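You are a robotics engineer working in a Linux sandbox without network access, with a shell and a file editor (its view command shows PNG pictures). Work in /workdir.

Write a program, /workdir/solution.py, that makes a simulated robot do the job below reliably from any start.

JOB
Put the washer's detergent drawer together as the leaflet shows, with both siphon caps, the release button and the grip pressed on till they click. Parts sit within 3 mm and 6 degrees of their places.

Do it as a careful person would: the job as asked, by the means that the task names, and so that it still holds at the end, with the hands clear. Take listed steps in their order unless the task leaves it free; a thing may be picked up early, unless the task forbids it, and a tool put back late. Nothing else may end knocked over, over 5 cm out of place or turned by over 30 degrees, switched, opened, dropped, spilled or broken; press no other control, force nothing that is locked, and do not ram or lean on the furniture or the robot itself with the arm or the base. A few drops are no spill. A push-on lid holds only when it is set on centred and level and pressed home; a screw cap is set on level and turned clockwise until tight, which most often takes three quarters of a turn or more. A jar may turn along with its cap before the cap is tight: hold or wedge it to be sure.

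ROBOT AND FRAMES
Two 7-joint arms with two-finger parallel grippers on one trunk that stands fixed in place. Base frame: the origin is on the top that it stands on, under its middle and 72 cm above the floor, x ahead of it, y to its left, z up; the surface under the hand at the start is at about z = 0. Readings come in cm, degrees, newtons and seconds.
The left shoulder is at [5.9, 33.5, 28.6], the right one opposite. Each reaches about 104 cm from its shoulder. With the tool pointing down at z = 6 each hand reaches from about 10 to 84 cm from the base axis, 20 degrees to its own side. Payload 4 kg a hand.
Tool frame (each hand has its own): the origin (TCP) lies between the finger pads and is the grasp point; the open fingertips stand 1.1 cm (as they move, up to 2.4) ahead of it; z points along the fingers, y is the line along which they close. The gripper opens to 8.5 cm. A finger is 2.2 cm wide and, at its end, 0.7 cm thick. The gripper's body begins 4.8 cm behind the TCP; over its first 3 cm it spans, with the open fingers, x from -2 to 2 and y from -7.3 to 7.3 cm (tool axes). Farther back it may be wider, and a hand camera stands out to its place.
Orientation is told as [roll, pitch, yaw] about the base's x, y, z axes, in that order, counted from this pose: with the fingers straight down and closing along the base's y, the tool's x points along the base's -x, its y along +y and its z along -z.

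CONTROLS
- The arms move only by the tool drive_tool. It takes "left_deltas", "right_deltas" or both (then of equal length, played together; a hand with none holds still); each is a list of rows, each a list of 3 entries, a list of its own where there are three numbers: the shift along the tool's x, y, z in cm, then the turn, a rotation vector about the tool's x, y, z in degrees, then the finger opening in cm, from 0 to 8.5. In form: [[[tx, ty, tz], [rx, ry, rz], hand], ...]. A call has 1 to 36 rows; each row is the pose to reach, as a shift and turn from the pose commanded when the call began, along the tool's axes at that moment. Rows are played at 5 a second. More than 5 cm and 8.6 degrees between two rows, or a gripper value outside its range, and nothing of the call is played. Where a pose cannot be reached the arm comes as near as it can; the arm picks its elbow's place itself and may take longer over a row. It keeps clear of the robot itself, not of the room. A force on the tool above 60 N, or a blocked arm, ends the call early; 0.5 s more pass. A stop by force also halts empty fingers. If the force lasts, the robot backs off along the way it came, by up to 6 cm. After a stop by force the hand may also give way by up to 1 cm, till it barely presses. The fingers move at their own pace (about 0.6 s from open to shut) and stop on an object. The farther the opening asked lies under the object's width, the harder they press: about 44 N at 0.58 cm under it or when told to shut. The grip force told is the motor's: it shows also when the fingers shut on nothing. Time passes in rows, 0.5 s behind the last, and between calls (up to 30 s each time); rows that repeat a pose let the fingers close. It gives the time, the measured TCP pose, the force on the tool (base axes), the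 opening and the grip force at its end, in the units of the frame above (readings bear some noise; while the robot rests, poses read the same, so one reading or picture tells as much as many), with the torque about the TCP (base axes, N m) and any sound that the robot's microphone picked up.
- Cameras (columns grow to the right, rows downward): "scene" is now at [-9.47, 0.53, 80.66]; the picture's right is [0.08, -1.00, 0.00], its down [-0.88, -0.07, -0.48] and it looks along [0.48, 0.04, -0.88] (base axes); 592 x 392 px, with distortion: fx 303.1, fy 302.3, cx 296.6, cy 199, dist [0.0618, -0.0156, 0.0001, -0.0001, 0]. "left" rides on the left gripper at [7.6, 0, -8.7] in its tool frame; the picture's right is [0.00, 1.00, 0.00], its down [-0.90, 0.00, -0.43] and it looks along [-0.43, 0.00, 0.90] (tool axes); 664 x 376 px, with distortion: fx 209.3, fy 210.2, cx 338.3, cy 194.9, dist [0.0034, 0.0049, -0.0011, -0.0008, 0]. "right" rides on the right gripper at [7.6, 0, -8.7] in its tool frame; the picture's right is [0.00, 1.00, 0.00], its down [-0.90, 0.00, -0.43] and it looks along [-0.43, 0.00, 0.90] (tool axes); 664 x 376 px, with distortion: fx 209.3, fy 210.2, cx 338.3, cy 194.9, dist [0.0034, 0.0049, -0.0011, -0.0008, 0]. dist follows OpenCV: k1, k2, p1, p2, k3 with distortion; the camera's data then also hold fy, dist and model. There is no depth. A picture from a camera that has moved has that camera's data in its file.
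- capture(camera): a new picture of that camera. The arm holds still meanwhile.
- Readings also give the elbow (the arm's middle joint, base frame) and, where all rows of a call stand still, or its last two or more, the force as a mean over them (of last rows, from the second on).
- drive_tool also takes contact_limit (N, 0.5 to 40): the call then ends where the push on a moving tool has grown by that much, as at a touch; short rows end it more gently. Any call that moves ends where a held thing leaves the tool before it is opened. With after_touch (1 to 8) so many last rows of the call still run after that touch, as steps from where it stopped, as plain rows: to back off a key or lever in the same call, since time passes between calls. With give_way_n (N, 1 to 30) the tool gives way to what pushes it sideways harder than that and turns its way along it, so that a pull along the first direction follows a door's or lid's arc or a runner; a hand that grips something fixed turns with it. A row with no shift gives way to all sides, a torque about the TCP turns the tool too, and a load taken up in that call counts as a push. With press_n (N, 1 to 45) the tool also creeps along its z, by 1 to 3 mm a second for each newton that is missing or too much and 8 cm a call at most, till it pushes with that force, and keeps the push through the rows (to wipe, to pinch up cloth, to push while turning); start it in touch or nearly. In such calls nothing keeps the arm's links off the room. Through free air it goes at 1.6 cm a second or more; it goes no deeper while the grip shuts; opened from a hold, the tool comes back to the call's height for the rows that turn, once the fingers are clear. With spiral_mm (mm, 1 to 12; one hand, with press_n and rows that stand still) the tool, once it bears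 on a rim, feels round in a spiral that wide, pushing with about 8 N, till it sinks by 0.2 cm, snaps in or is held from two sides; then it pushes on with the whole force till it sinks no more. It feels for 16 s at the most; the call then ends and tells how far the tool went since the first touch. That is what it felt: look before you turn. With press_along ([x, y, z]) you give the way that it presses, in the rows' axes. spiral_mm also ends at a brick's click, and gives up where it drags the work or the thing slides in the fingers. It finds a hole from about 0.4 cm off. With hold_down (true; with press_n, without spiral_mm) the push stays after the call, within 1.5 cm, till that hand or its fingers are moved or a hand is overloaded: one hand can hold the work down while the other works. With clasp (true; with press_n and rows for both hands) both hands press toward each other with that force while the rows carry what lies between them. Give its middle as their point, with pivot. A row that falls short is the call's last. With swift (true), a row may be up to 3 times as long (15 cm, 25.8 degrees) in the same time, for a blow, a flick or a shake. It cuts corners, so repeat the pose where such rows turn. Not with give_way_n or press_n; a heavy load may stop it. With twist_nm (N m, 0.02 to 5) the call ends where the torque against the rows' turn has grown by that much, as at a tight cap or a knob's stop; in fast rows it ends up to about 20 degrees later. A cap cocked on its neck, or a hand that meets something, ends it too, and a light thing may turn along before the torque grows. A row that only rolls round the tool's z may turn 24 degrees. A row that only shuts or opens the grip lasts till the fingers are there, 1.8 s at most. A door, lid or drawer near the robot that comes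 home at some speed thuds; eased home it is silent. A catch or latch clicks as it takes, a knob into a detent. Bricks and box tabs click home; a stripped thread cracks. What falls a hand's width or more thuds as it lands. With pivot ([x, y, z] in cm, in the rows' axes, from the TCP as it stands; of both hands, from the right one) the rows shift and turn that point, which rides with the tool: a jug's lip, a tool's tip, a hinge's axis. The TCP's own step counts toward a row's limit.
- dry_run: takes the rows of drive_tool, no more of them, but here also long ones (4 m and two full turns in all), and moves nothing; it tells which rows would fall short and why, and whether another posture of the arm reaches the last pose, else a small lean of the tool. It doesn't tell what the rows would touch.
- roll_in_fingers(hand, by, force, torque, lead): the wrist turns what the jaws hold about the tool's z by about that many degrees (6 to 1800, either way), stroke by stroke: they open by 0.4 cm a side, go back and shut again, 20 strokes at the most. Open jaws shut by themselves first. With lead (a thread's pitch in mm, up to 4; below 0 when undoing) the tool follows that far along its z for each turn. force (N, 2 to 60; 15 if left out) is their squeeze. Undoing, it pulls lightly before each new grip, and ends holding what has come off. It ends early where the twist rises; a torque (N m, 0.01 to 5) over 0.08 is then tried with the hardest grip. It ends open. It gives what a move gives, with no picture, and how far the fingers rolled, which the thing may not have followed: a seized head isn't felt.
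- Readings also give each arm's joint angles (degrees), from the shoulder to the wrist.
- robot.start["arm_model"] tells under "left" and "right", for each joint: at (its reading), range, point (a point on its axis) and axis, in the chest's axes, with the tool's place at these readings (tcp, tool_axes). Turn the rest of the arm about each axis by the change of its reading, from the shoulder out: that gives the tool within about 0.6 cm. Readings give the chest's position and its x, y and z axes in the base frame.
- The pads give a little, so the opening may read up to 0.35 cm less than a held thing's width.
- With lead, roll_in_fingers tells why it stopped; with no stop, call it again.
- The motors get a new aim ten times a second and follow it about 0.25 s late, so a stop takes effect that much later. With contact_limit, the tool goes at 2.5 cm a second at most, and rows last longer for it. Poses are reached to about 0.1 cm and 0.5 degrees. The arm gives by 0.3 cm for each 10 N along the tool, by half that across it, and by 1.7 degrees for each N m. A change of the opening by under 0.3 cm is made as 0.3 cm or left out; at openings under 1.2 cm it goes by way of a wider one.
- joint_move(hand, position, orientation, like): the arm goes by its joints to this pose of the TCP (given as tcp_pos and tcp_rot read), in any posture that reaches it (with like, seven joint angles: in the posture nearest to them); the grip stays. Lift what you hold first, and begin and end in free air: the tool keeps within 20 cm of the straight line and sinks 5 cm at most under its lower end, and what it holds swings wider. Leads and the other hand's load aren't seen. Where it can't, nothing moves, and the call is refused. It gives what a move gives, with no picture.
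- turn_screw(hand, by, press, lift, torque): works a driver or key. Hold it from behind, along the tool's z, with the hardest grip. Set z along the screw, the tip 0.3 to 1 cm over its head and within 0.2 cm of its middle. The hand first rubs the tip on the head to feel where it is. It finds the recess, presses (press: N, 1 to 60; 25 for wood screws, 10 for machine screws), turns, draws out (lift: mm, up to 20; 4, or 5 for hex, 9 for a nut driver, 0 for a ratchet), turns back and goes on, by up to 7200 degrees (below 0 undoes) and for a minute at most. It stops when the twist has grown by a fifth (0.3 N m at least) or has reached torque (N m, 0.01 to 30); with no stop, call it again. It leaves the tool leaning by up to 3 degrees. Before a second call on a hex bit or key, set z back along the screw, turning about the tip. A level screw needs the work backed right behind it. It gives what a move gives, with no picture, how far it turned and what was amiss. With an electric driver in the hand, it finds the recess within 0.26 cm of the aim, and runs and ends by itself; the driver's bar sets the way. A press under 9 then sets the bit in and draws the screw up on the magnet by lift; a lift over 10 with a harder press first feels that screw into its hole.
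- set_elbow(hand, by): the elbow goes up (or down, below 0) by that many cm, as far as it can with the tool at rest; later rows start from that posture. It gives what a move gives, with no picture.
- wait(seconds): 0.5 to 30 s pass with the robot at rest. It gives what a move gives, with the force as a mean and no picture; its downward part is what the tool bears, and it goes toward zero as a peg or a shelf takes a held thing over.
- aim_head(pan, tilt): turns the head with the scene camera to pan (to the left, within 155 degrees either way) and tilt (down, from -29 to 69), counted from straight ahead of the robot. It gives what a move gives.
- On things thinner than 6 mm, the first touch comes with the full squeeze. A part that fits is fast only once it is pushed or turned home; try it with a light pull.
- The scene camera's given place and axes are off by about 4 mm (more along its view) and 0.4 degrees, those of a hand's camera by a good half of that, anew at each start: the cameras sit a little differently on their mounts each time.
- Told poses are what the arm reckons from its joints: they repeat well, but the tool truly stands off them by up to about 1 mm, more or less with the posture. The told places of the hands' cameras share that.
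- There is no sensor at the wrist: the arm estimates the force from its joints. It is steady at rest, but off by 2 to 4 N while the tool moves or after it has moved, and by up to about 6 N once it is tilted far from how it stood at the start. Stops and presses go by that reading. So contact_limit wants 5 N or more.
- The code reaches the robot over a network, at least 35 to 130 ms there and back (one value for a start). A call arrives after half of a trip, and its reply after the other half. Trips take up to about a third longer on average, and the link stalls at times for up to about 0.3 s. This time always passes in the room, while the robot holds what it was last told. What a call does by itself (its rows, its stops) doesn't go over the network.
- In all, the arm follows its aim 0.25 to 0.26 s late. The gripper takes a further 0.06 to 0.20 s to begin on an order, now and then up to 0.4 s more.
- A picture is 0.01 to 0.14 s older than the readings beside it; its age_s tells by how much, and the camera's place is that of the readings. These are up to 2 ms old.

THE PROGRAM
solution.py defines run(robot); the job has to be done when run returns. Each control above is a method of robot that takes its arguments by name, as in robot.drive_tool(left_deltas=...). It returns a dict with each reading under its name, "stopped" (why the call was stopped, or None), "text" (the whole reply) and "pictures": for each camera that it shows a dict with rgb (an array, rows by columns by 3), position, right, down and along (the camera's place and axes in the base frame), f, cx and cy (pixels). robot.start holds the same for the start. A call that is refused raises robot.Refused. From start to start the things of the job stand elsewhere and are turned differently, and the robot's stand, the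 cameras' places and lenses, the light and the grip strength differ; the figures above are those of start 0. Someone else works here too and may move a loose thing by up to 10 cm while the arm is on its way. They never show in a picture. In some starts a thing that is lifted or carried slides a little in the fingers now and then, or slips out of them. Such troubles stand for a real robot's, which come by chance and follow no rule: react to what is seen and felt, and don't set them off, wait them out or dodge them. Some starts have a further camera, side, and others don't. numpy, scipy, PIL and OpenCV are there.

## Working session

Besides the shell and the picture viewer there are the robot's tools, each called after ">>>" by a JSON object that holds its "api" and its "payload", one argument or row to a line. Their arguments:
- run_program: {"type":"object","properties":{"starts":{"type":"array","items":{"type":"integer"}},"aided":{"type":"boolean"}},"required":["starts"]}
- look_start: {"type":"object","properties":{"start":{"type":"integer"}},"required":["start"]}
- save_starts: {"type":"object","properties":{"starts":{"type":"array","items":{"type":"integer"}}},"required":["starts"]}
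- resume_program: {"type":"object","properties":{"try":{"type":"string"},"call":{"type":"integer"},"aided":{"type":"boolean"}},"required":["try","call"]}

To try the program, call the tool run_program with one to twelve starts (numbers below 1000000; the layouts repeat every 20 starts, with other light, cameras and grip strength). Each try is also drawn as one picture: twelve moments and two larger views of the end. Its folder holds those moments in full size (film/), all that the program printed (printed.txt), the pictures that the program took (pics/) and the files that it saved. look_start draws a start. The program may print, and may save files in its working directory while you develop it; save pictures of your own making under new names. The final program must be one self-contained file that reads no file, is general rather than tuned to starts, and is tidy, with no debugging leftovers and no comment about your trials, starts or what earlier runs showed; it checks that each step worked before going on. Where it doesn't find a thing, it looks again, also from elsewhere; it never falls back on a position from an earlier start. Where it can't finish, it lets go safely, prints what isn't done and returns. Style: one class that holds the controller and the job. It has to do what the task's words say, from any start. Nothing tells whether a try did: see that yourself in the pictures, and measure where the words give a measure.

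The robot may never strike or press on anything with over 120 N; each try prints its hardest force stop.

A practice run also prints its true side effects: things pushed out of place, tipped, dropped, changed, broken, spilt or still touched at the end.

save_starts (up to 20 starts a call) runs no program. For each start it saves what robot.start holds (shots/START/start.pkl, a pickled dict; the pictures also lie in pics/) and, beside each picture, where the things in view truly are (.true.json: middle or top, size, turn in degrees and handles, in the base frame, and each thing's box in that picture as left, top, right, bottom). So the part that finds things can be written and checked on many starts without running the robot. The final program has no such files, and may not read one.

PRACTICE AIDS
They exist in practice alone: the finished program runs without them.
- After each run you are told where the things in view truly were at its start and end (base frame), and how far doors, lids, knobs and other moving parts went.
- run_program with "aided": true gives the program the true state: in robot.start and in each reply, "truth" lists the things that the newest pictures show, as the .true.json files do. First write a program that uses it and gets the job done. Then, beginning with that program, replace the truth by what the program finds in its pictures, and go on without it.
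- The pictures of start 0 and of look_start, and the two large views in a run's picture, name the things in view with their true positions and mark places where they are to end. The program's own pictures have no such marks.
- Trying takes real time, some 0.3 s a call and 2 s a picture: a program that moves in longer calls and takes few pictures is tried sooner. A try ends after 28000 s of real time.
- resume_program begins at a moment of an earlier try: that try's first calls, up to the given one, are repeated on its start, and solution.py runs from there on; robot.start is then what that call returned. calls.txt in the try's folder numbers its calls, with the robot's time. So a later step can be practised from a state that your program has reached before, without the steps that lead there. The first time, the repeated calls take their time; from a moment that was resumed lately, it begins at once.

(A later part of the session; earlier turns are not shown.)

```bash
cd /workdir && cat src/a_head.py src/b_motion.py
```

```text
"""Puts the washer's detergent drawer together in the order of its leaflet.

One hand, the worker, picks and sets every part; the other lends its camera from the side.
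Parts are found by colour and measured by fitting their outlines to the edges in the pictures.
Lengths are in cm and angles in degrees; a pose is a 4 x 4 matrix in the base frame.
"""
from copy import copy
from itertools import product
from types import SimpleNamespace

import cv2
import numpy as np
from numpy.linalg import inv, norm
from scipy.spatial.transform import Rotation


def frame(x=0, y=0, z=0, roll=0, pitch=0, yaw=0):
    pose = np.eye(4)
    pose[:3, :3] = Rotation.from_euler("xyz", [roll, pitch, yaw], degrees=True).as_matrix()
    pose[:3, 3] = x, y, z
    return pose


def from_step(step):
    """The pose for a shift and a rotation vector."""
    pose = frame(*step[:3])
    pose[:3, :3] = Rotation.from_rotvec(step[3:], degrees=True).as_matrix()
    return pose


def to_step(pose):
    return np.r_[pose[:3, 3], Rotation.from_matrix(pose[:3, :3]).as_rotvec(degrees=True)]


def placed(pose, points):
    return points @ pose[:3, :3].T + pose[:3, 3]


def raised(pose, by):
    return frame(z=by) @ pose


def standing(pose):
    """The nearest pose that stands level on the board."""
    return frame(*pose[:2, 3], BOARD_TOP, yaw=np.degrees(np.arctan2(pose[1, 0], pose[0, 0])))


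def unit(vectors):
    return vectors / (norm(vectors, axis=-1, keepdims=True) + 1e-9)


def spread(reach, step):
    """Evenly spaced values from -reach to reach."""
    return np.linspace(-reach, reach, 2 * int(np.ceil(reach / step - 1e-6)) + 1)


def box(x, y, z, rounding=0):
    """A box by its extent along each axis: a pair of limits, or a half size about zero."""
    low, high = np.transpose([(-s, s) if np.isscalar(s) else sorted(s) for s in (x, y, z)])
    return np.r_[low, high, rounding]


def rod(radius, foot, top, rounding=0, at=(0, 0)):
    return np.r_[at, radius, foot, top, rounding]


def tray(x, y, foot=0.15, top=4.2, wall=0.3):
    return [box(x, y, (foot, 0.4)),
            *(box((s * x, s * (x - wall)), y, (foot, top)) for s in (-1, 1)),
            *(box(x, (s * y, s * (y - wall)), (foot, top)) for s in (-1, 1))]


def solid(boxes=(), rods=(), spacing=0.3):
    """A shape of boxes and upright rods, with points on its edges.

    Each point has the edge's direction, the normals of its two faces, a radius and a length.
    """
    boxes, rods = np.reshape(boxes, (-1, 7)), np.reshape(rods, (-1, 6))
    axes, marks = np.eye(3), []

    def straight_edges(low, high, radius, k):
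        count = int(np.ceil((high[k] - low[k]) / spacing))
        length = (high[k] - low[k]) / count
        for first, second, n in product((-1, 1), (-1, 1), range(count)):
            a, b = first * axes[k - 1], second * axes[k - 2]
            point = (low + high) / 2 + (a + b) * ((high - low) / 2 - radius)
            point[k] = low[k] + (n + 0.5) * length
            marks.append([*point, *axes[k], *a, *b, radius, length])

    for limits, k in product(boxes, range(3)):
        straight_edges(limits[:3], limits[3:6], limits[6], k)
    for x, y, r, foot, top, rounding in rods:
        straight_edges(np.array([x - r, y - r, foot]), np.array([x + r, y + r, top]), r, 2)
        for angle, (z, up) in product(np.arange(32) * np.pi / 16, ((foot, -1), (top, 1))):
            c, s = np.cos(angle), np.sin(angle)
            point = x + (r - rounding) * c, y + (r - rounding) * s, z - up * rounding
            marks.append([*point, -s, c, 0, c, s, 0, 0, 0, up, rounding, r / 5])
    marks = np.array(marks)
    inset = 0.3 * boxes[:, 6:]
    shape = SimpleNamespace(low=boxes[:, :3] + inset, high=boxes[:, 3:6] - inset,
                            rods=rods[:, :5] + 0.3 * rods[:, 5:] * (0, 0, -1, 1, -1))
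    point, a, b, radius = marks[:, :3], marks[:, 6:9], marks[:, 9:12], marks[:, 12:13]
    for probe in (a - b, b - a):
        start = point + radius * (a + b) + 0.02 * probe
        marks[crosses(shape, start, start + 0.001), 13] = 0
    marks = marks[marks[:, 13] > 0]
    shape.point, shape.along, shape.face_a, shape.face_b = np.split(marks[:, :12], 4, axis=1)
    shape.radius, shape.length = marks[:, 12], marks[:, 13]
    shape.hull = shape.point + shape.radius[:, None] * unit(shape.face_a + shape.face_b)
    shape.middle = (shape.hull.min(0) + shape.hull.max(0)) / 2
    shape.top = shape.hull[:, 2].max()
    shape.half = shape.hull.max(0) - shape.middle
    return shape


def crosses(shape, starts, end):
    """Which of the lines from the starts to the end pass through the shape."""
    starts, way = starts[:, None], (end - starts)[:, None] + 1e-9
    one, other = (shape.low - starts) / way, (shape.high - starts) / way
    enter, leave = np.minimum(one, other).max(2), np.maximum(one, other).min(2)
    if len(shape.rods):
        off = starts[..., :2] - shape.rods[:, :2]
        square = (way[..., :2] ** 2).sum(2)
        nearest = -(off * way[..., :2]).sum(2) / square
        half = nearest ** 2 - ((off ** 2).sum(2) - shape.rods[:, 2] ** 2) / square
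        half = np.sqrt(np.maximum(half, 0))
        ends = (shape.rods[:, 3:] - starts[..., 2:]) / way[..., 2:]
        enter = np.hstack([enter, np.maximum(nearest - half, ends.min(2))])
        leave = np.hstack([leave, np.minimum(nearest + half, ends.max(2))])
    return (np.maximum(enter, 0) < np.minimum(leave, 1)).any(1)


def fingertip(opening):
    """How far the fingertips stand ahead of the TCP."""
    return np.sqrt(5.7 ** 2 - (opening / 2 - 0.55) ** 2) - 3.24


def gripper(opening):
    """Boxes in the tool frame that cover the fingers, their links and the palm."""
    tip, gap = fingertip(opening), opening / 2 + 0.03
    boxes = [box(3.8, 4.5, (-16, -6.5))]
    for s in (-1, 1):
        boxes += [box(1.2, (s * gap, s * (gap + 1.3)), (tip - 4, tip + 0.1)),
                  box(1.5, (s * (gap + 0.3), s * (gap + 3.0)), (tip - 5.5, tip - 3.3)),
                  box(2.0, (s * (gap - 0.8), s * (gap + 4.5)), (-10, tip - 4.5))]
    boxes = np.array(boxes)
    return SimpleNamespace(low=boxes[:, :3], high=boxes[:, 3:6], rods=())


def body_shape():
    boxes = tray(7, 11, 0, 5) + [box(0.15, 11, (0, 5))]
    boxes += [box((0, x), (y - 0.15, y + 0.15), (0, 5)) for x, y in ((7, 2), (7, -5.15), (-7, 5.3))]
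    boxes += [box(3.8, (11, 11.5), (0, 5)), box(4.8, (11.5, 12), (0, 5))]
    boxes += [box(x, (y + s * 0.275, y + s * 0.575), (0, 4.7))
              for x, y, s in product(((-6.7, -6.3), (-0.55, -0.15)), (-0.5, -7.5), (-1, 1))]
    return solid(boxes, [rod(r, 0, top, at=(3.425, -8)) for r, top in ((0.5, 4.3), (0.8, 3))], 0.45)


def front_shape():
    return solid([box(8.2, (-0.2, 1.2), (0, 6.6), 0.34), box(2.5, (0.2, 0.8), (6, 7.6)),
                  box(5.6, (-1.2, 0), (4.8, 5.6)),
                  *(box((s * 3.95, s * 5.6), (-1.2, 0), (0, 5.6)) for s in (-1, 1))])


TUBE = [rod(0.6, 0.3, 5.6), rod(0.8, 0.3, 2.0)]
CAP = solid(rods=[rod(1.06, 0, 3.9), rod(1.4, 3.8, 4.7, 0.15)])
PLATE = solid([box(3.2, 0.2, (0, 4.4)), box(1.3, 0.2, (0, 6.6))])
BUTTON = solid(rods=[rod(0.86, 0, 2.1), rod(1.4, 2.0, 3.2, 0.15)])

# The parts in the leaflet's order, each with its origin in the middle of its foot.
# repeat: the turn after which it looks the same (0: round).   base, seat: what it sits on, where.
# entry: how far over the seat it meets its guides.   clicks: it has to be pressed on.
# pinch: y and z of the fingertips, the turn of the hand and the width between the pads.
BODY = dict(name="body", colour="white", shape=body_shape(), repeat=360)
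PARTS = [
    dict(name="softener insert", colour="light blue", shape=solid(tray(3.2, 4.22), TUBE),
         repeat=180, base="body", seat=(3.425, 6.425, 0.4), entry=4.6, pinch=(0, 2.8, 0, 1.2)),
    dict(name="bleach insert", colour="olive, wood", shape=solid(tray(3.2, 3.37), TUBE),
         repeat=180, base="body", seat=(3.425, -1.575, 0.4), entry=4.6, pinch=(0, 2.8, 0, 1.2)),
    dict(name="prewash insert", colour="green",
         shape=solid(tray(3.22, 2.54) + [box(0.3, 1.2, (0.3, 6.2))]),
         repeat=180, base="body", seat=(-3.425, 8.075, 0.4), entry=4.6, pinch=(0, 3.4, 90, 0.6)),
    dict(name="blue siphon cap", colour="blue", shape=CAP, clicks=True,
         repeat=0, base="softener insert", seat=(0, 0, 2.0), entry=3.6, pinch=(0, 2.8, 0, 2.8)),
    dict(name="yellow siphon cap", colour="yellow", shape=CAP, clicks=True,
         repeat=0, base="bleach insert", seat=(0, 0, 2.0), entry=3.6, pinch=(0, 2.8, 0, 2.8)),
    dict(name="liquid gate", colour="teal", shape=PLATE,
         repeat=180, base="body", seat=(-3.425, -0.5, 0.4), entry=4.6, pinch=(0, 4.0, 0, 0.4)),
    dict(name="outlet grid", colour="grey", shape=PLATE,
         repeat=180, base="body", seat=(-3.425, -7.5, 0.4), entry=4.6, pinch=(0, 4.0, 0, 0.4)),
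    dict(name="release button", colour="red", shape=BUTTON, clicks=True,
         repeat=0, base="body", seat=(3.425, -8, 3.0), entry=1.3, pinch=(0, 1.6, 0, 2.8)),
    dict(name="front", colour="grey, black", shape=front_shape(),
         repeat=360, base="body", seat=(0, 12.27, 0.2), entry=4.8, pinch=(0.5, 5.7, 0, 1.4)),
    dict(name="grip", colour="white", shape=solid([box(5.5, 1.2, (0, 1.7), 0.34)]), clicks=True,
         repeat=180, base="front", seat=(0, 0.5, 6.6), entry=1.0, pinch=(0, 0.2, 0, 2.4)),
]

# Lit and shaded tints, in a light that gives the work board the first of its own.
TINTS = {
    "board": [(76, 93, 120), (50, 63, 85)], "wood": [(211, 187, 140), (160, 128, 85)],
    "black": [(20, 20, 19)], "white": [(220, 219, 215), (155, 154, 150)],
    "grey": [(98, 98, 98), (66, 66, 69), (42, 42, 46)],
    "light blue": [(160, 190, 218), (105, 138, 172), (66, 102, 138)],
    "blue": [(86, 134, 205), (28, 70, 150)], "olive": [(205, 195, 125), (135, 120, 58)],
    "yellow": [(224, 205, 69), (160, 130, 18)], "red": [(198, 77, 67), (110, 22, 20)],
    "green": [(135, 175, 138), (66, 102, 68), (32, 60, 34)],
    "teal": [(14, 86, 88), (70, 145, 145)],
}

DOWN = np.diag([-1.0, 1.0, -1.0, 1.0])     # the tool's axes when its angles read zero
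CAMERA = np.array([[0, -0.9026, -0.4305, 7.56], [1, 0, 0, 0],
                   [0, -0.4305, 0.9026, -8.6], [0, 0, 0, 1]])     # in the tool frame
SIDE = {"left": 1, "right": -1}
WORKER, OBSERVER = SIDE
OPEN = 8.5
TRAVEL_HEIGHT = 19
ELBOW_UP = {"left": [0, 5, -5, 115, 0, 60, 0], "right": [0, -18, 0, 113, 0, 85, -92]}     # joints
OBSERVER_REST = frame(24, -32, 35, yaw=90) @ DOWN
TOURS = [[frame(33, y, 24, yaw=180) @ DOWN for y in (34, 12, -10)],
         [frame(36, y, 22, yaw=yaw) @ DOWN for y, yaw in ((-24, 130), (0, 130), (22, 220), (42, 220))]]
FOUND, CLEAR = 0.2, 0.3     # shares of a part's outline that lie on edges
BOARD_TOP = 0.9
TABLE = np.moveaxis(np.mgrid[10:62:0.5, -50:60:0.5, 0:1][..., 0], 0, -1)     # where to search

# How far a pose may be off before a fit: three shifts and three turns.
MOUNT_PLAY = (0.25, 0.25, 0.25, 0.4, 0.4, 0.4)
VIEW_PLAY = (0.05, 0.05, 0.05, 0.12, 0.12, 0.12)
STANDING_PLAY = (1, 1, 0.03, 0.1, 0.1, 5)
SEATED_PLAY = (0.15, 0.15, 0.02, 0.3, 0.3, 1)
FIXED_PLAY = (0.03, 0.03, 0.03, 0.1, 0.1, 0.1)
LOOSE_PLAY = (1, 1, 1, 5, 5, 5)
HELD_PLAY = (1, 0.1, 1, 0.3, 5, 2)
GLARE_PLAY = 0.5     # pixels

# Where a part that does not go in is tried next, across its seat.
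PECKS = [(0, 0), (0, 0), (0.1, 0), (-0.1, 0), (0, 0.1), (0, -0.1), (0.1, 0.1), (-0.1, -0.1),
         (0.1, -0.1), (-0.1, 0.1), (0.2, 0), (-0.2, 0), (0, 0.2), (0, -0.2)]


class Assembler:
    """Drives the robot through the job. A step that fails raises RuntimeError."""

    def __init__(self, robot):
        self.robot, self.state = robot, robot.start
        self.aim = {hand: self.tool(hand) for hand in SIDE}     # the poses last commanded
        self.opening = {hand: OPEN for hand in SIDE}
        self.mount = {hand: np.eye(4) for hand in SIDE}     # corrections of the cameras' places
        self.held = None
        self.clicked = False
        named = {p["name"]: SimpleNamespace(**{"clicks": False, **p}, pose=None, seated=False)
                 for p in [BODY] + PARTS}
        self.body, *self.parts = named.values()
        for part in self.parts:
            part.base = named[part.base]

    def located(self):
        return [part for part in [self.body] + self.parts if part.pose is not None]

    @staticmethod
    def seat(part):
        return part.base.pose @ frame(*part.seat)

    def reseat(self):
        """Lets the parts that are put on follow the body."""
        for part in self.parts:
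            if part.seated:
                part.pose = self.seat(part)

    # ---------------------------------------------------------------- moving

    def tool(self, hand):
        return frame(*self.state[hand + "_tcp_pos"], *self.state[hand + "_tcp_rot"]) @ DOWN

    def drive(self, hand, target=None, opening=None, step=4.5, hold=0, **options):
        """Moves the tool in a straight line, then holds it there for so many rows."""
        if opening is not None:
            self.opening[hand] = float(opening)
        move = np.zeros(6) if target is None else to_step(inv(self.aim[hand]) @ target)
        count = int(np.ceil(np.clip(max(norm(move[:3]) / step, norm(move[3:]) / 8), 1, 36 - hold)))
        rows = [[*(min(k / count, 1) * move).reshape(2, 3).tolist(), self.opening[hand]]
                for k in range(1, count + hold + 1)]
        self.state = self.robot.drive_tool(**{hand + "_deltas": rows}, **options)
        stopped, heard = self.state["stopped"], str(self.state.get("heard"))
        self.clicked = (self.clicked or "snap" in heard) and "pop" not in heard
        aim = self.aim[hand] @ from_step(move)
        error = to_step(inv(aim) @ self.tool(hand))
        trust = 1 if stopped or norm(error[:3]) > 0.25 else 0.4 if move.any() else 0.1
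        self.aim[hand] = aim @ from_step(trust * error)
        if self.held and abs(self.state[WORKER + "_width"] - self.held.pinch[3]) > 0.3:
            raise RuntimeError(f"the {self.held.name} is not in the fingers")
        if stopped and not options:
            raise RuntimeError(f"the {hand} hand was stopped: {stopped}")

    def feel(self, target, step=0.5):
        """Moves the worker slowly till it touches something; tells whether it did."""
        self.drive(WORKER, target, step=step, contact_limit=7)
        return bool(self.state["stopped"])

    @staticmethod
    def posture(hand, pose):
        """The wrist's twist and its distance from the shoulder with the tool at that pose."""
        arm = pose[:3, 3] - 31 * pose[:3, 2] - (6, 33.5 * SIDE[hand], 28.6)
        twist = np.degrees(np.arctan2(-pose[0, 1], pose[1, 1]) - np.arctan2(arm[1], arm[0]))
        return twist % 360 - 180, norm(arm)

    def travel(self, hand, target, opening=None):
        """Moves through free air, turning the way that the wrist allows."""
        turn = self.posture(hand, target)[0] + SIDE[hand] * self.state[hand + "_joint angles"][6]
        if abs(turn) > 120:
            halfway = frame(yaw=turn / 2) @ self.tool(hand)
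            halfway[:3, 3] = (self.tool(hand)[:3, 3] + target[:3, 3]) / 2
            self.drive(hand, halfway, opening)
        self.drive(hand, target, opening)
        if not self.is_at(hand, target):
            self.swing(hand, target)

    def is_at(self, hand, target):
        error = to_step(inv(target) @ self.tool(hand))
        return norm(error[:3]) < 1 and norm(error[3:]) < 4

    def swing(self, hand, target):
        """Goes to the pose by the joints, into the posture with the elbow up."""
        angles = Rotation.from_matrix((target @ DOWN)[:3, :3]).as_euler("xyz", degrees=True)
        self.state = self.robot.joint_move(hand=hand, position=target[:3, 3].tolist(),
                                           orientation=angles.tolist(), like=ELBOW_UP[hand])
        self.aim[hand] = self.tool(hand)
        if not self.is_at(hand, target):
            raise RuntimeError(f"the {hand} hand does not get there")

    def rise(self, hand):
        gap = TRAVEL_HEIGHT - self.tool(hand)[2, 3]
        if gap > 0.5:
            self.drive(hand, raised(self.tool(hand), gap))

    def rest_observer(self):
        if not self.is_at(OBSERVER, OBSERVER_REST):
            self.travel(OBSERVER, OBSERVER_REST)

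    def point_camera(self, hand, target, distance, yaw, elevation):
        pose = frame(*target, pitch=elevation - 64.5, yaw=yaw) @ DOWN @ frame(*-CAMERA[:3, 3])
        self.travel(hand, pose @ frame(*-distance * CAMERA[:3, 2]))

    def watch(self, part):
        """Brings the observer to look at the part's seat, along the worker's closing line."""
        closing = (self.seat(part) @ part.grasp)[:2, 1]
        yaw = 90 if abs(closing[1]) > abs(closing[0]) else 135
        self.point_camera(OBSERVER, raised(self.seat(part), part.entry + 2)[:3, 3], 26, yaw, 30)

    def ceiling(self, part, start, end, margin):
        """The highest point of the other parts beside the way from start to end."""
        points = np.vstack([placed(p.pose, p.shape.hull) for p in self.located() if p is not part])
        offsets, way = points[:, :2] - start[:2, 3], end[:2, 3] - start[:2, 3]
        along = np.clip(offsets @ way / (way @ way + 1e-9), 0, 1)
        return points[norm(offsets - along[:, None] * way, axis=1) < margin, 2].max(initial=3)

    def strain(self, pose):
        """How awkward a pose is for the worker's arm."""
        twist, distance = self.posture(WORKER, pose)
        return (max(0, abs(twist) - 60) / 60) ** 2 + (max(0, 28 - distance) / 1.5) ** 2

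    def clash(self, part, pose, opening):
        """How many points of the other parts' edges the worker's hand would cover."""
        hand = gripper(opening)
        points = np.vstack([placed(p.pose, p.shape.hull) for p in self.located() if p is not part])
        points = placed(inv(pose), points)[:, None]
        return ((points > hand.low) & (points < hand.high)).all(2).any(1).sum()

    def plan_grasp(self, part):
        """Chooses the pinch that suits the arm best, both at the part and at its seat."""
        y, z, hand_turn, width = part.pinch
        plans = []
        for turn, flip, lean in product(range(0, 360, part.repeat or 30), (0, 180), (0, -15, 15)):
            grasp = frame(0, y, z + fingertip(width) + abs(lean) / 75, 0, lean, hand_turn + flip)
            pose, grasp = part.pose @ frame(yaw=turn), grasp @ DOWN
            here, there = pose @ grasp, self.seat(part) @ grasp
            cost = self.strain(here) + self.strain(there) + abs(lean) / 45
            cost += 0.1 * self.clash(part, here, width + 1.5)
            cost += (norm(to_step(inv(here) @ there)[3:])
                     + 0.2 * norm(to_step(inv(here) @ self.tool(WORKER))[3:])) / 500
            plans.append((cost, pose, grasp))
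        _, part.pose, part.grasp = min(plans, key=lambda plan: plan[0])
```

```bash
cd /workdir && cat src/c_vision.py src/d_find.py
```

```text
    # ---------------------------------------------------------------- pictures

    def look(self, hand):
        """A new picture of that hand's camera, with what is needed to measure in it."""
        picture = self.robot.capture(camera=hand)["pictures"][hand]
        told = frame(*picture["position"])
        axes = np.transpose([picture["right"], picture["down"], picture["along"]])
        told[:3, :3] = Rotation.from_matrix(axes).as_matrix()
        image = np.asarray(picture["rgb"], np.float32)
        return SimpleNamespace(
            hand=hand, lens=picture, image=image, glare=0, told=told, pose=told @ self.mount[hand],
            edges=self.edge_field(image), colours=self.colour_names(image),
            grippers=[(gripper(self.state[h + "_width"]), self.tool(h)) for h in SIDE])

    @staticmethod
    def edge_field(image):
        """At each pixel the direction of its edge as a doubled angle, longer for a clear edge."""
        smooth = cv2.GaussianBlur(image, (0, 0), 0.7)
        dx, dy = (cv2.Sobel(smooth, -1, *order, scale=1 / 8) for order in ((1, 0), (0, 1)))
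        xx, yy, xy = (cv2.transform(v, np.ones((1, 3))) for v in (dx * dx, dy * dy, dx * dy))
        return np.dstack([xx - yy, 2 * xy]) / (xx + yy + 12 ** 2)[..., None]

    @staticmethod
    def colour_names(image):
        """At each pixel the number of the nearest colour, balanced by the work board."""
        image = cv2.GaussianBlur(image, (0, 0), 0.7)
        bluish = image[(image[..., 2] > 1.25 * image[..., 0]) & (image[..., 2] > 50)]
        if len(bluish) > 5000:
            gain = TINTS["board"][0] / np.median(bluish[::7], axis=0)
            image = np.where(image > 250, 250, image * gain.astype(np.float32))
        traits = np.float32([[1, 0, 0.22], [-1, -1, 0.22], [0, 1, 0.22]])
        tints = np.log(np.float32(sum(TINTS.values(), [])) + 12) @ traits
        numbers = np.repeat(np.arange(len(TINTS)), [len(t) for t in TINTS.values()])
        likeness = np.log(image.reshape(-1, 3) + 12) @ (traits @ tints.T) - (tints ** 2).sum(1) / 2
        return numbers[likeness.argmax(1)].reshape(image.shape[:2])

    @staticmethod
    def coloured(view, colour):
        return np.float32([name in colour.split(", ") for name in TINTS])[view.colours]

    @staticmethod
    def project(view, points):
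        """The pixels of the points, and whether they lie in the picture."""
        x, y, z = np.moveaxis(placed(inv(view.pose), points), -1, 0)
        x, y = x / np.maximum(z, 0.5), y / np.maximum(z, 0.5)
        lens, r = view.lens, x * x + y * y
        k1, k2, p1, p2, k3 = lens.get("dist", np.zeros(5))
        radial = 1 + r * (k1 + r * (k2 + r * k3))
        u = lens["f"] * (x * radial + 2 * p1 * x * y + p2 * (r + 2 * x * x)) + lens["cx"]
        v = lens.get("fy", lens["f"]) * (y * radial + 2 * p2 * x * y + p1 * (r + 2 * y * y))
        pixels = np.stack([u, v + lens["cy"]], -1)
        limit = np.subtract(view.image.shape[1::-1], 5)
        return pixels, (z > 2) & (r < 4) & ((pixels > 4) & (pixels < limit)).all(-1)

    @staticmethod
    def sample(image, pixels, smoothing=cv2.INTER_LINEAR):
        return cv2.remap(image, np.float32(pixels), None, smoothing)

    def hidden(self, view, points, solids):
        mask = np.zeros(len(points), bool)
        for shape, pose in solids:
            back, rest = inv(pose), np.flatnonzero(~mask)
            mask[rest] = crosses(shape, placed(back, points[rest]), placed(back, view.pose[:3, 3]))
        return mask

    def outline(self, part, pose, view, most=10000):
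        """The part's edges as the view shows them at that pose: points, pixels and normals."""
        shape = part.shape
        sight = placed(inv(pose), view.pose[:3, 3]) - shape.point
        a, b = (shape.face_a * sight).sum(1), (shape.face_b * sight).sum(1)
        chosen = np.flatnonzero((a * b < 0) | (a > 0) & (b > 0) & (shape.radius < 0.2))
        stride = len(chosen) // most + 1
        chosen = chosen[::stride]
        out = unit(abs(b[:, None]) * shape.face_a + abs(a[:, None]) * shape.face_b)[chosen]
        local = shape.point[chosen] + shape.radius[chosen, None] * out
        points = placed(pose, local)
        pixels, keep = self.project(view, points)
        ahead = placed(pose, local + (shape.along * shape.length[:, None])[chosen])
        way = self.project(view, ahead)[0] - pixels
        solids = [(shape, pose)] + view.grippers
        solids += [(p.shape, p.pose) for p in self.located() if p is not part]
        keep[keep] = ~self.hidden(view, placed(pose, local + 0.03 * out)[keep], solids)
        return SimpleNamespace(points=points[keep], pixels=pixels[keep],
                               normals=unit(way[keep])[:, ::-1] * (-1, 1),
                               weights=stride * np.minimum(norm(way[keep], axis=1), 4) / 4)

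    def edge_offsets(self, view, line, reach):
        """How far along each normal the picture has an edge, how clear that edge is, and which
        way an overexposed side of it has pushed it."""
        steps = np.arange(-reach - 1, reach + 1.01, 0.25)
        track = line.pixels[:, None] + steps[:, None] * line.normals[:, None]
        beside = line.normals[:, None, ::-1] * (-1, 1)
        profile = sum(self.sample(view.image, track + k * beside, cv2.INTER_CUBIC)
                      for k in (-1, 0, 1)) / 3
        slope = norm(profile[:, 4:] - profile[:, :-4], axis=2)
        before, here, after, steps = slope[:, :-2], slope[:, 1:-1], slope[:, 2:], steps[3:-3]
        peaks = here * (here >= before) * (here > after)
        best = (peaks * np.exp(-1.4 * (steps / reach) ** 2)).argmax(1)
        at = np.arange(len(best)), best
        bend = np.minimum(before[at] - 2 * here[at] + after[at], -1e-3)
        offsets = steps[best] + np.clip((before[at] - after[at]) / bend, -1, 1) / 8
        sides = [profile[at[0], np.clip(best + 3 + k, 0, len(steps) + 5)].mean(1) for k in (-5, 5)]
        glare = np.clip((np.array(sides) - 200) / 50, 0, 1)
        return offsets, np.clip((peaks[at] - 5) / 20, 0, 1), glare[0] - glare[1]

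    # ---------------------------------------------------------------- measuring

    def sweep(self, part, poses, shifts, views, blur):
        """Tries each pose with each shift; gives the one that lies best on the part's edges."""
        fields = []
        for view in views:
            near_colour = cv2.dilate(self.coloured(view, part.colour), np.ones((5, 5)))
            field = view.edges * (0.35 + 0.65 * near_colour[..., None])
            fields.append(cv2.GaussianBlur(field, (0, 0), blur))
        best = -np.inf, None
        for pose in poses:
            scores, total = np.zeros(len(shifts)), 10
            for view, field in zip(views, fields):
                line = self.outline(part, pose, view, most=450)
                if len(line.points):
                    x, y = line.normals.T
                    wanted = np.c_[x * x - y * y, 2 * x * y] * line.weights[:, None]
                    pixels = self.project(view, line.points + shifts[:, None])[0]
                    scores += self.sample(field, pixels).reshape(len(shifts), -1) @ wanted.ravel()
                    total += line.weights.sum()
            if scores.max() / total > best[0]:
                best = scores.max() / total, frame(*shifts[scores.argmax()]) @ pose
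        return best

    def edge_equations(self, part, pivot, view, reach):
        """For each point of the outline: how it moves in the picture with the part, the camera
        and glare, how far it has to move, its weight and how clear its edge is."""
        line = self.outline(part, part.pose, view)
        if not len(line.points):
            return np.zeros((0, 16))
        local = placed(inv(view.pose), line.points)
        inward = -(line.normals * local[:, :2]).sum(1) / local[:, 2]
        pull = np.c_[line.normals, inward] * view.lens["f"] / local[:, 2:]
        with_camera = -np.c_[pull, np.radians(np.cross(local, pull))]
        pull = pull @ view.pose[:3, :3].T @ pivot[:3, :3]
        with_part = np.c_[pull, np.radians(np.cross(placed(inv(pivot), line.points), pull))]
        offsets, clearness, glare = self.edge_offsets(view, line, reach)
        offsets -= view.glare * glare
        return np.c_[with_part, with_camera, glare, offsets, line.weights, clearness]

    @staticmethod
    def agreement(slopes, weights, agree):
        """The share of an outline that lies on edges; low if that fixes only one direction."""
        ways = unit(slopes)
        found, whole = (ways.T * weights * agree) @ ways, (ways.T * weights) @ ways + np.eye(3)
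        shares = np.sort(np.linalg.eigvals(np.linalg.solve(whole, found)).real.clip(0))
        return np.sqrt(shares[1] * shares[2])

    def fit(self, views, free, calibrate=None, reaches=(2.5, 2, 1.5, 1.5)):
        """Moves parts and cameras till the outlines lie on the edges; notes each part's match.

        free lists (part, pivot, play): the part may shift and turn by that much in that frame.
        calibrate names a hand whose camera mount is fitted too.
        """
        originals, views = views, [copy(view) for view in views]
        plays = [play for _, _, play in free] + [VIEW_PLAY] * len(views) + [MOUNT_PLAY]
        stiffness = 1 / np.r_[np.ravel(plays), [GLARE_PLAY] * len(views)] ** 2
        moved = np.zeros(len(stiffness))
        for reach in reaches:
            table = []
            for (k, (part, pivot, _)), (n, view) in product(enumerate(free), enumerate(views)):
                rows = self.edge_equations(part, pivot, view, reach)
                slopes = np.zeros((len(rows), len(plays), 6))
                slopes[:, k], slopes[:, len(free) + n] = rows[:, :6], rows[:, 6:12]
                slopes[:, -1] = rows[:, 6:12] * (view.hand == calibrate)
                table.append(np.c_[slopes.reshape(-1, 6 * len(plays)),
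                                   rows[:, 12:13] * np.eye(len(views))[n],
                                   rows[:, 13:], [k] * len(rows)])
            table = np.vstack(table)
            slopes, (offsets, weights, clearness, owners) = table[:, :-4], table[:, -4:].T
            step = np.zeros(len(moved))
            for _ in range(6):
                agree = clearness / (1 + ((offsets - slopes @ step) / (0.5 * reach)) ** 2) ** 2
                weighted = slopes.T * (2 * weights * agree)
                step = np.linalg.solve(weighted @ slopes + np.diag(stiffness),
                                       weighted @ offsets - stiffness * moved)
            moved += step
            *changes, remount = map(from_step, step[:-len(views)].reshape(-1, 6))
            for k, (part, pivot, _) in enumerate(free):
                part.pose = pivot @ changes[k] @ inv(pivot) @ part.pose
                own = owners == k
                part.match = self.agreement(slopes[own, 6 * k:6 * k + 3], weights[own], agree[own])
            for view, change, glare in zip(views, changes[len(free):], step[-len(views):]):
                view.pose = view.pose @ change @ (remount if view.hand == calibrate else np.eye(4))
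                view.glare += glare
            if calibrate:
                self.mount[calibrate] = self.mount[calibrate] @ remount
        for view in originals:
            view.pose = view.told @ self.mount[view.hand]
    # ---------------------------------------------------------------- finding

    def colour_map(self, part, colour, heights, views):
        """Over the table: the share of the lines of sight through these heights that show the
        colour, leaving out what other parts and the hands cover."""
        shown, seen = 0, 0.5
        for view in views:
            free = np.ones(view.colours.shape, np.float32)
            covers = [placed(p.pose, p.shape.hull) for p in self.located() if p is not part]
            covers += [placed(pose, np.array(list(product(*zip(low, high)))))
                       for shape, pose in view.grippers for low, high in zip(shape.low, shape.high)]
            for points in covers:
                if placed(inv(view.pose), points)[:, 2].min() > 0.5:
                    pixels = np.clip(self.project(view, points)[0], -5000, 5000)
                    cv2.fillConvexPoly(free, cv2.convexHull(np.int32(pixels)), 0)
            layers = np.dstack([free * self.coloured(view, colour), free])
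            for height in heights:
                pixels, inside = self.project(view, TABLE + (0, 0, height))
                values = self.sample(layers, pixels) * inside[..., None]
                shown, seen = shown + values[..., 0], seen + values[..., 1]
        return np.float32(shown / seen)

    def likely_places(self, part, views):
        """The places where the part's colour stands out most, and whether each is on the board."""
        board = np.uint8(self.colour_map(part, "board", [BOARD_TOP], views) > 0.4)
        rims = cv2.findContours(board, cv2.RETR_EXTERNAL, cv2.CHAIN_APPROX_SIMPLE)[0]
        board[:] = 0
        if rims:
            cv2.fillConvexPoly(board, cv2.convexHull(max(rims, key=cv2.contourArea)), 1)
        heights = BOARD_TOP + part.shape.top * np.array([0.4, 0.65, 0.9])
        share = (0.3 + 0.7 * board) * self.colour_map(part, part.colour, heights, views) ** 2
        size = norm(part.shape.half[:2])
        blob = cv2.GaussianBlur(share, (0, 0), size) - cv2.GaussianBlur(share, (0, 0), 2 * size)
        peaks = (blob == cv2.dilate(blob, np.ones((9, 9)))) & (blob > max(0.3 * blob.max(), 0.01))
        order = np.argsort(-blob[peaks])[:3]
        return zip(TABLE[peaks][order] + (0, 0, BOARD_TOP), board[peaks][order])

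    def home_in(self, part, views, reach, turn):
        """Sweeps a standing part about its pose in ever finer steps, then fits it."""
        size, step = norm(part.shape.half[:2]), max(reach / 6, 0.2)
        distance = min(norm(view.pose[:3, 3] - part.pose[:3, 3]) for view in views)
        while step > 0.1:
            turn_step = np.degrees(step / size)
            turns = spread(turn if part.repeat else 0, turn_step)
            shifts = np.array(list(product(spread(reach, step), spread(reach, step), [0])))
            part.pose = self.sweep(part, [part.pose @ frame(yaw=t) for t in turns], shifts, views,
                                   blur=0.6 * step * views[0].lens["f"] / distance)[1]
            reach, turn, step = 1.2 * step, 1.2 * turn_step, 0.4 * step
        self.fit(views, [(part, part.pose, STANDING_PLAY)])

    def overlaps(self, part):
        """Whether the part, as posed, would stand inside another one."""
        for other in self.located():
            points = placed(inv(other.pose) @ part.pose, part.shape.hull)
            if other is not part and not other.seated:
                if crosses(other.shape, points, points + 0.001).mean() > 0.08:
                    return True
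        return False

    def locate(self, part, views):
        """Measures a standing part where it was, else looks for it all over the table.

        Tells whether it was found; if not, it has no pose.
        """
        guesses, before = [(FOUND, None)], part.pose
        if before is not None:
            self.home_in(part, views, reach=1.2, turn=5)
            guesses.append((1.15 * part.match, part.pose))
        if before is None or part.match < CLEAR or norm(part.pose[:3, 3] - before[:3, 3]) > 0.7:
            for place, on_board in self.likely_places(part, views):
                for half_turn in range(1 + (before is None and part.repeat == 360)):
                    part.pose = frame(yaw=180 * half_turn) if before is None else before.copy()
                    part.pose[:3, 3] = place
                    self.home_in(part, views, reach=1 + 0.25 * norm(part.shape.half[:2]), turn=90)
                    if not self.overlaps(part):
                        guesses.append((part.match * (1 if on_board else 0.5), part.pose))
        part.match, part.pose = max(guesses, key=lambda guess: guess[0])
        if part.pose is not None:
            part.pose = standing(part.pose)
            self.reseat()
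        return part.pose is not None

    def find(self, part):
        """Tours the table with the worker's camera till the part is found; gives the views."""
        for tour in TOURS:
            views = []
            for pose in tour:
                self.travel(WORKER, pose)
                views.append(self.look(WORKER))
            if self.locate(part, views):
                return views
        raise RuntimeError(f"the {part.name} was not found")

    def measure_held(self, part):
        """Measures how the part sits in the fingers and where its seat is, with both cameras."""
        views, tool = [self.look(hand) for hand in SIDE], self.tool(WORKER)
        part.pose = before = tool @ from_step(part.slide) @ inv(part.grasp)
        if not self.locate(self.body, views):
            raise RuntimeError("the body is out of sight")
        twists = spread(12 if len(part.shape.rods) and part.repeat else 0, 4)
        poses = [tool @ frame(pitch=pitch, yaw=twist) @ inv(tool) @ before
                 for pitch, twist in product(spread(18, 3), twists)]
        shifts = np.array(list(product(spread(1.5, 0.15), [0], spread(1.8, 0.15) + 0.6)))
        slid = self.sweep(part, poses, shifts @ tool[:3, :3].T, views, blur=1.2)[1]
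        matches = []
        for part.pose in (before, slid):
            self.fit(views, [(part, tool, HELD_PLAY)])
            matches.append(part.match)
        part.pose = slid if matches[1] > matches[0] + 0.03 else before
        self.fit_together(part, tool, HELD_PLAY, views)
        part.slide = to_step(inv(tool) @ part.pose @ part.grasp) * (1, 0, 1, 0, 1, len(twists) > 1)
        if part.match < FOUND:
            raise RuntimeError(f"the {part.name} can't be made out in the fingers")
        return self.seat(part) @ inv(part.pose) @ tool

    def fit_together(self, part, pivot, play, views):
        free = [(part, pivot, play), (self.body, self.body.pose, STANDING_PLAY)]
        if part.base is not self.body:
            free.append((part.base, part.base.pose, SEATED_PLAY))
        self.fit(views, free)
```

```bash
cd /workdir && cat src/e_job.py; cat dev/hooks.py; cat dev/build.sh; ls dev runs; nproc
```

```text
    # ---------------------------------------------------------------- the job

    def get_ready(self):
        """Finds the body, sets both cameras right on it and notes where the parts stand."""
        self.swing(OBSERVER, OBSERVER_REST)
        self.swing(WORKER, raised(TOURS[0][0], 6))
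        survey, body = self.find(self.body), self.body
        for hand, yaws, distance, elevation, play in (
                (WORKER, (90, 180, 260), 23, 64.5, STANDING_PLAY),
                (OBSERVER, (135, 90), 28, 35, FIXED_PLAY)):
            views = [view for view in survey if view.hand == hand]
            for yaw in yaws:
                self.point_camera(hand, body.pose[:3, 3] + (0, 0, 4), distance, yaw, elevation)
                views.append(self.look(hand))
            self.fit(views, [(body, body.pose, play)], hand, reaches=(8, 6, 4, 3, 2, 1.5, 1.5))
        for part in sorted(self.parts, key=lambda part: -norm(part.shape.half)):
            self.locate(part, survey)

    def approach(self, part):
        """Brings the open fingers just over the part, following it if it is moved."""
        for _ in range(6):
            self.rise(WORKER)
            if part.pose is None:
                self.find(part)
            self.plan_grasp(part)
            target = part.pose @ part.grasp
            self.travel(WORKER, raised(target, TRAVEL_HEIGHT - target[2, 3]), OPEN)
            if not self.still_at(part, target):
                continue
            target = part.pose @ part.grasp
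            top = max(self.ceiling(part, target, target, 7.5), part.pose[2, 3] + part.shape.top)
            self.drive(WORKER, raised(target, top + 3.2 - target[2, 3]))
            if self.still_at(part, target):
                return
        raise RuntimeError(f"the {part.name} can't be measured")

    def still_at(self, part, target):
        """Looks at the part again; tells whether its grasp is still near the target."""
        if not self.locate(part, [self.look(WORKER)]):
            return False
        self.plan_grasp(part)
        change = to_step(inv(target) @ part.pose @ part.grasp)
        return norm(change[:3]) < 1 and norm(change[3:]) < 10

    def pick(self, part):
        self.rest_observer()
        self.approach(part)
        target = part.pose @ part.grasp
        self.drive(WORKER, opening=part.pinch[3] + 1.5, hold=1)
        self.drive(WORKER, raised(target, self.tool(WORKER)[2, 3] - target[2, 3] - 0.4))
        if self.feel(target) and self.tool(WORKER)[2, 3] > target[2, 3] + 0.4:
            raise RuntimeError(f"the fingers met something over the {part.name}")
        self.held, part.home = part, self.tool(WORKER)
        self.drive(WORKER, opening=0, hold=3)
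        part.slide = to_step(inv(part.home) @ target) * (1, 0, 1, 0, 0, 0)
        self.drive(WORKER, raised(part.home, 2), step=1)

    def carry(self, part):
        """Takes the part over its seat, low, but clear of the others even if it slides."""
        start, end = part.pose, self.seat(part)
        height = self.ceiling(part, start, end, norm(part.shape.half[:2]) + 1.5) + 2.3
        self.drive(WORKER, raised(part.home, height - start[2, 3]), step=3)
        self.drive(WORKER, raised(end, height - end[2, 3]) @ part.grasp)
        self.watch(part)

    def insert(self, part):
        """Lowers the part till it rests on its seat; where it meets a rim, it tries anew."""
        self.clicked = False
        goal = self.measure_held(part)
        self.drive(WORKER, raised(goal, self.tool(WORKER)[2, 3] - goal[2, 3]))
        for peck in PECKS:
            self.feel(raised(goal, part.entry + 0.8), step=1)
            goal = self.measure_held(part)
            aside = frame(*self.seat(part)[:3, :2] @ peck) @ goal
            self.drive(WORKER, raised(aside, part.entry + 0.35))
            touched = (self.feel(raised(aside, part.entry - 0.6), step=0.25)
                       or self.feel(raised(aside, -0.6)))
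            if self.clicked or touched and abs(self.tool(WORKER)[2, 3] - goal[2, 3]) < 0.45:
                return
            self.drive(WORKER, raised(self.tool(WORKER), 0.5))
            self.drive(WORKER, raised(aside, part.entry + 1.2), step=1.5)
        raise RuntimeError(f"the {part.name} does not go in")

    def let_go(self, part):
        """Opens the fingers a little and draws them up clear of the part."""
        self.held = None
        self.drive(WORKER, opening=part.pinch[3] + 0.7, hold=2)
        self.drive(WORKER, raised(self.tool(WORKER), part.shape.top - part.pinch[1] + 2), step=2)

    def press(self, part):
        """Presses on the part's top with the shut fingertips, harder till it clicks."""
        tips = frame(*self.seat(part)[:3, :3] @ (0, 0, part.shape.top) + self.seat(part)[:3, 3])
        tips[:3, :3] = self.tool(WORKER)[:3, :3]
        target = tips @ frame(z=-fingertip(0))
        self.drive(WORKER, raised(target, 1.2), opening=0, hold=3)
        self.feel(raised(target, -0.5), step=0.25)
        for force in (25, 35, 45):
            if not self.clicked:
                self.drive(WORKER, hold=8, press_n=force,
                           press_along=(-self.tool(WORKER)[2, :3]).tolist())
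        self.drive(WORKER, raised(target, 3), step=1.5)
        if not self.clicked:
            raise RuntimeError(f"the {part.name} did not click")

    def check(self, part):
        """Looks whether the part sits on its seat."""
        self.drive(WORKER, opening=OPEN, hold=2)
        views = [self.look(hand) for hand in SIDE]
        self.reseat()
        self.fit_together(part, part.pose, SEATED_PLAY, views)
        error = to_step(inv(self.seat(part)) @ part.pose)
        if part.match < FOUND or norm(error[:3]) > 0.5 or norm(error[3:5]) > 6:
            raise RuntimeError(f"the {part.name} is not on its seat")
        self.reseat()

    def put_on(self, part):
        if self.body.pose is None:
            self.find(self.body)
        if not part.seated:
            self.pick(part)
            self.carry(part)
            self.insert(part)
            self.let_go(part)
            part.seated = True
        if part.clicks and not self.clicked:
            self.press(part)
        self.check(part)
        self.rise(WORKER)

    def back_off(self, part):
        """Frees the hand after a failed step; a part that it still holds goes back."""
        holding = self.held and abs(self.state[WORKER + "_width"] - part.pinch[3]) < 0.3
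        self.held = None
        if holding:
            self.rise(WORKER)
            self.rest_observer()
            self.travel(WORKER, raised(part.home, TRAVEL_HEIGHT - part.home[2, 3]))
            self.feel(raised(part.home, -1))
            self.let_go(part)
            part.pose = standing(part.home @ inv(part.grasp))
        else:
            self.drive(WORKER, opening=min(self.state[WORKER + "_width"] + 0.7, OPEN), hold=2)
        self.rise(WORKER)

    def assemble(self):
        self.get_ready()
        for part in self.parts:
            for _ in range(4):
                try:
                    self.put_on(part)
                    break
                except RuntimeError as trouble:
                    print(f"Trouble: {trouble}.")
                    self.back_off(part)
            else:
                raise RuntimeError(f"the {part.name} could not be put on")

    def run(self):
        try:
            self.assemble()
            print("The drawer is put together.")
        except (RuntimeError, self.robot.Refused) as trouble:
            missing = ", ".join(part.name for part in self.parts if not part.seated)
            print(f"Not done, as {trouble}. Not put on: {missing}.")
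        self.rest_observer()


def run(robot):
    Assembler(robot).run()


# ---- development hooks
import pickle, time
class Recorder:
    def __init__(s, robot):
        s.r, s.log, s.Refused, s.start = robot, [], robot.Refused, robot.start
        s.keep('start', {}, robot.start)
    def keep(s, name, kw, out):
        o = {k: v for k, v in out.items() if k not in ('pictures', 'arm_model')}
        if name == 'capture':
            o['pictures'] = {c: {**{k: v for k, v in p.items() if k != 'rgb'}, 'png': cv2.imencode('.png', p['rgb'])[1]} for c, p in out['pictures'].items()}
        s.log.append((name, kw, o))
    def __getattr__(s, name):
        def call(**kw):
            out = getattr(s.r, name)(**kw); s.keep(name, kw, out); return out
        return call
NOTES = []
def note(s, *a):
    NOTES.append('%5.1f #%d ' % (s.state['time_s'], len(s.robot.log) - 1) + ' '.join(np.array2string(np.asarray(x), precision=2, suppress_small=True) if isinstance(x, (float, np.ndarray, list)) else str(x) for x in a))
def hook(name, after):
    f = getattr(Assembler, name)
    def g(s, *a, **k):
        try: out = f(s, *a, **k)
        except RuntimeError as e:
            note(s, name, 'RAISED', e); raise
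        after(s, out, *a); return out
    setattr(Assembler, name, g)
hook('locate', lambda s, o, p, v: note(s, 'locate', p.name, len(v), p.match, None if p.pose is None else to_step(p.pose)))
hook('measure_held', lambda s, o, p: note(s, 'held', p.name, p.match, p.slide, 'off', to_step(inv(s.seat(p)) @ p.pose)))
hook('fit_together', lambda s, o, p, pv, pl, v: pl is not HELD_PLAY and note(s, 'check', p.name, p.match, to_step(inv(s.seat(p)) @ p.pose)))
hook('feel', lambda s, o, t, *a: note(s, 'feel', o, (s.tool(WORKER) - t)[:3, 3], s.state.get('heard') or ''))
hook('press', lambda s, o, p: note(s, 'pressed', p.name))
hook('get_ready', lambda s, o: note(s, 'mounts', *[to_step(m) for m in s.mount.values()]))
hook('put_on', lambda s, o, p: note(s, '== done', p.name))
def run(robot):
    rec = Recorder(robot); t = time.process_time()
    try: Assembler(rec).run()
    finally:
        pickle.dump(rec.log, open('log.pkl', 'wb')); open('notes.txt', 'w').write('\n'.join(NOTES) + '\n')
        n = {}
        for l in NOTES:
            if ' held ' in l: k = l.split(' held ')[1][:4]; n[k] = n.get(k, -2) + 1
        print('cpu %.0f' % (time.process_time() - t), 'pecks', {k: v for k, v in n.items() if v})
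#!/bin/bash
# build.sh [extra files]: final program, plus development hooks if given
cd /workdir; cat src/a_head.py src/b_motion.py src/c_vision.py <(echo) src/d_find.py src/e_job.py "$@" > solution.py; python3 -c "import ast;ast.parse(open('solution.py').read())"; wc -l solution.py
dev:
base.py
build.sh
cal.pkl
calls.py
col.py
e1.py
e2.py
e3.py
e4.py
e5.py
e6.py
e7.py
hooks.py
j.py
m1.pkl
m1.py
m2.pkl
m2.py
meas.py
off.py
rect.py
replay.py
sheet.py
show.py
t0.py
t1.py
t2.py
t3.py
t4.py
t4r.sh
t4s.py
t5.py
t6.py
t7.py
t8.py
t8s.py

runs:
002_start0
003_start7
004_start7
005_start0
005_start1
005_start2
005_start3
005_start4
005_start5
006_start20
006_start21
006_start22
006_start23
006_start24
006_start25
007_start25
008_start26
009_start26
010_start27
010_start28
010_start29
010_start30
010_start31
010_start32
010_start33
010_start34
010_start35
010_start36
010_start37
010_start38
011_start39
012_start40
012_start41
012_start42
012_start43
012_start44
012_start45
012_start46
012_start47
012_start48
012_start49
012_start50
012_start51
2
```

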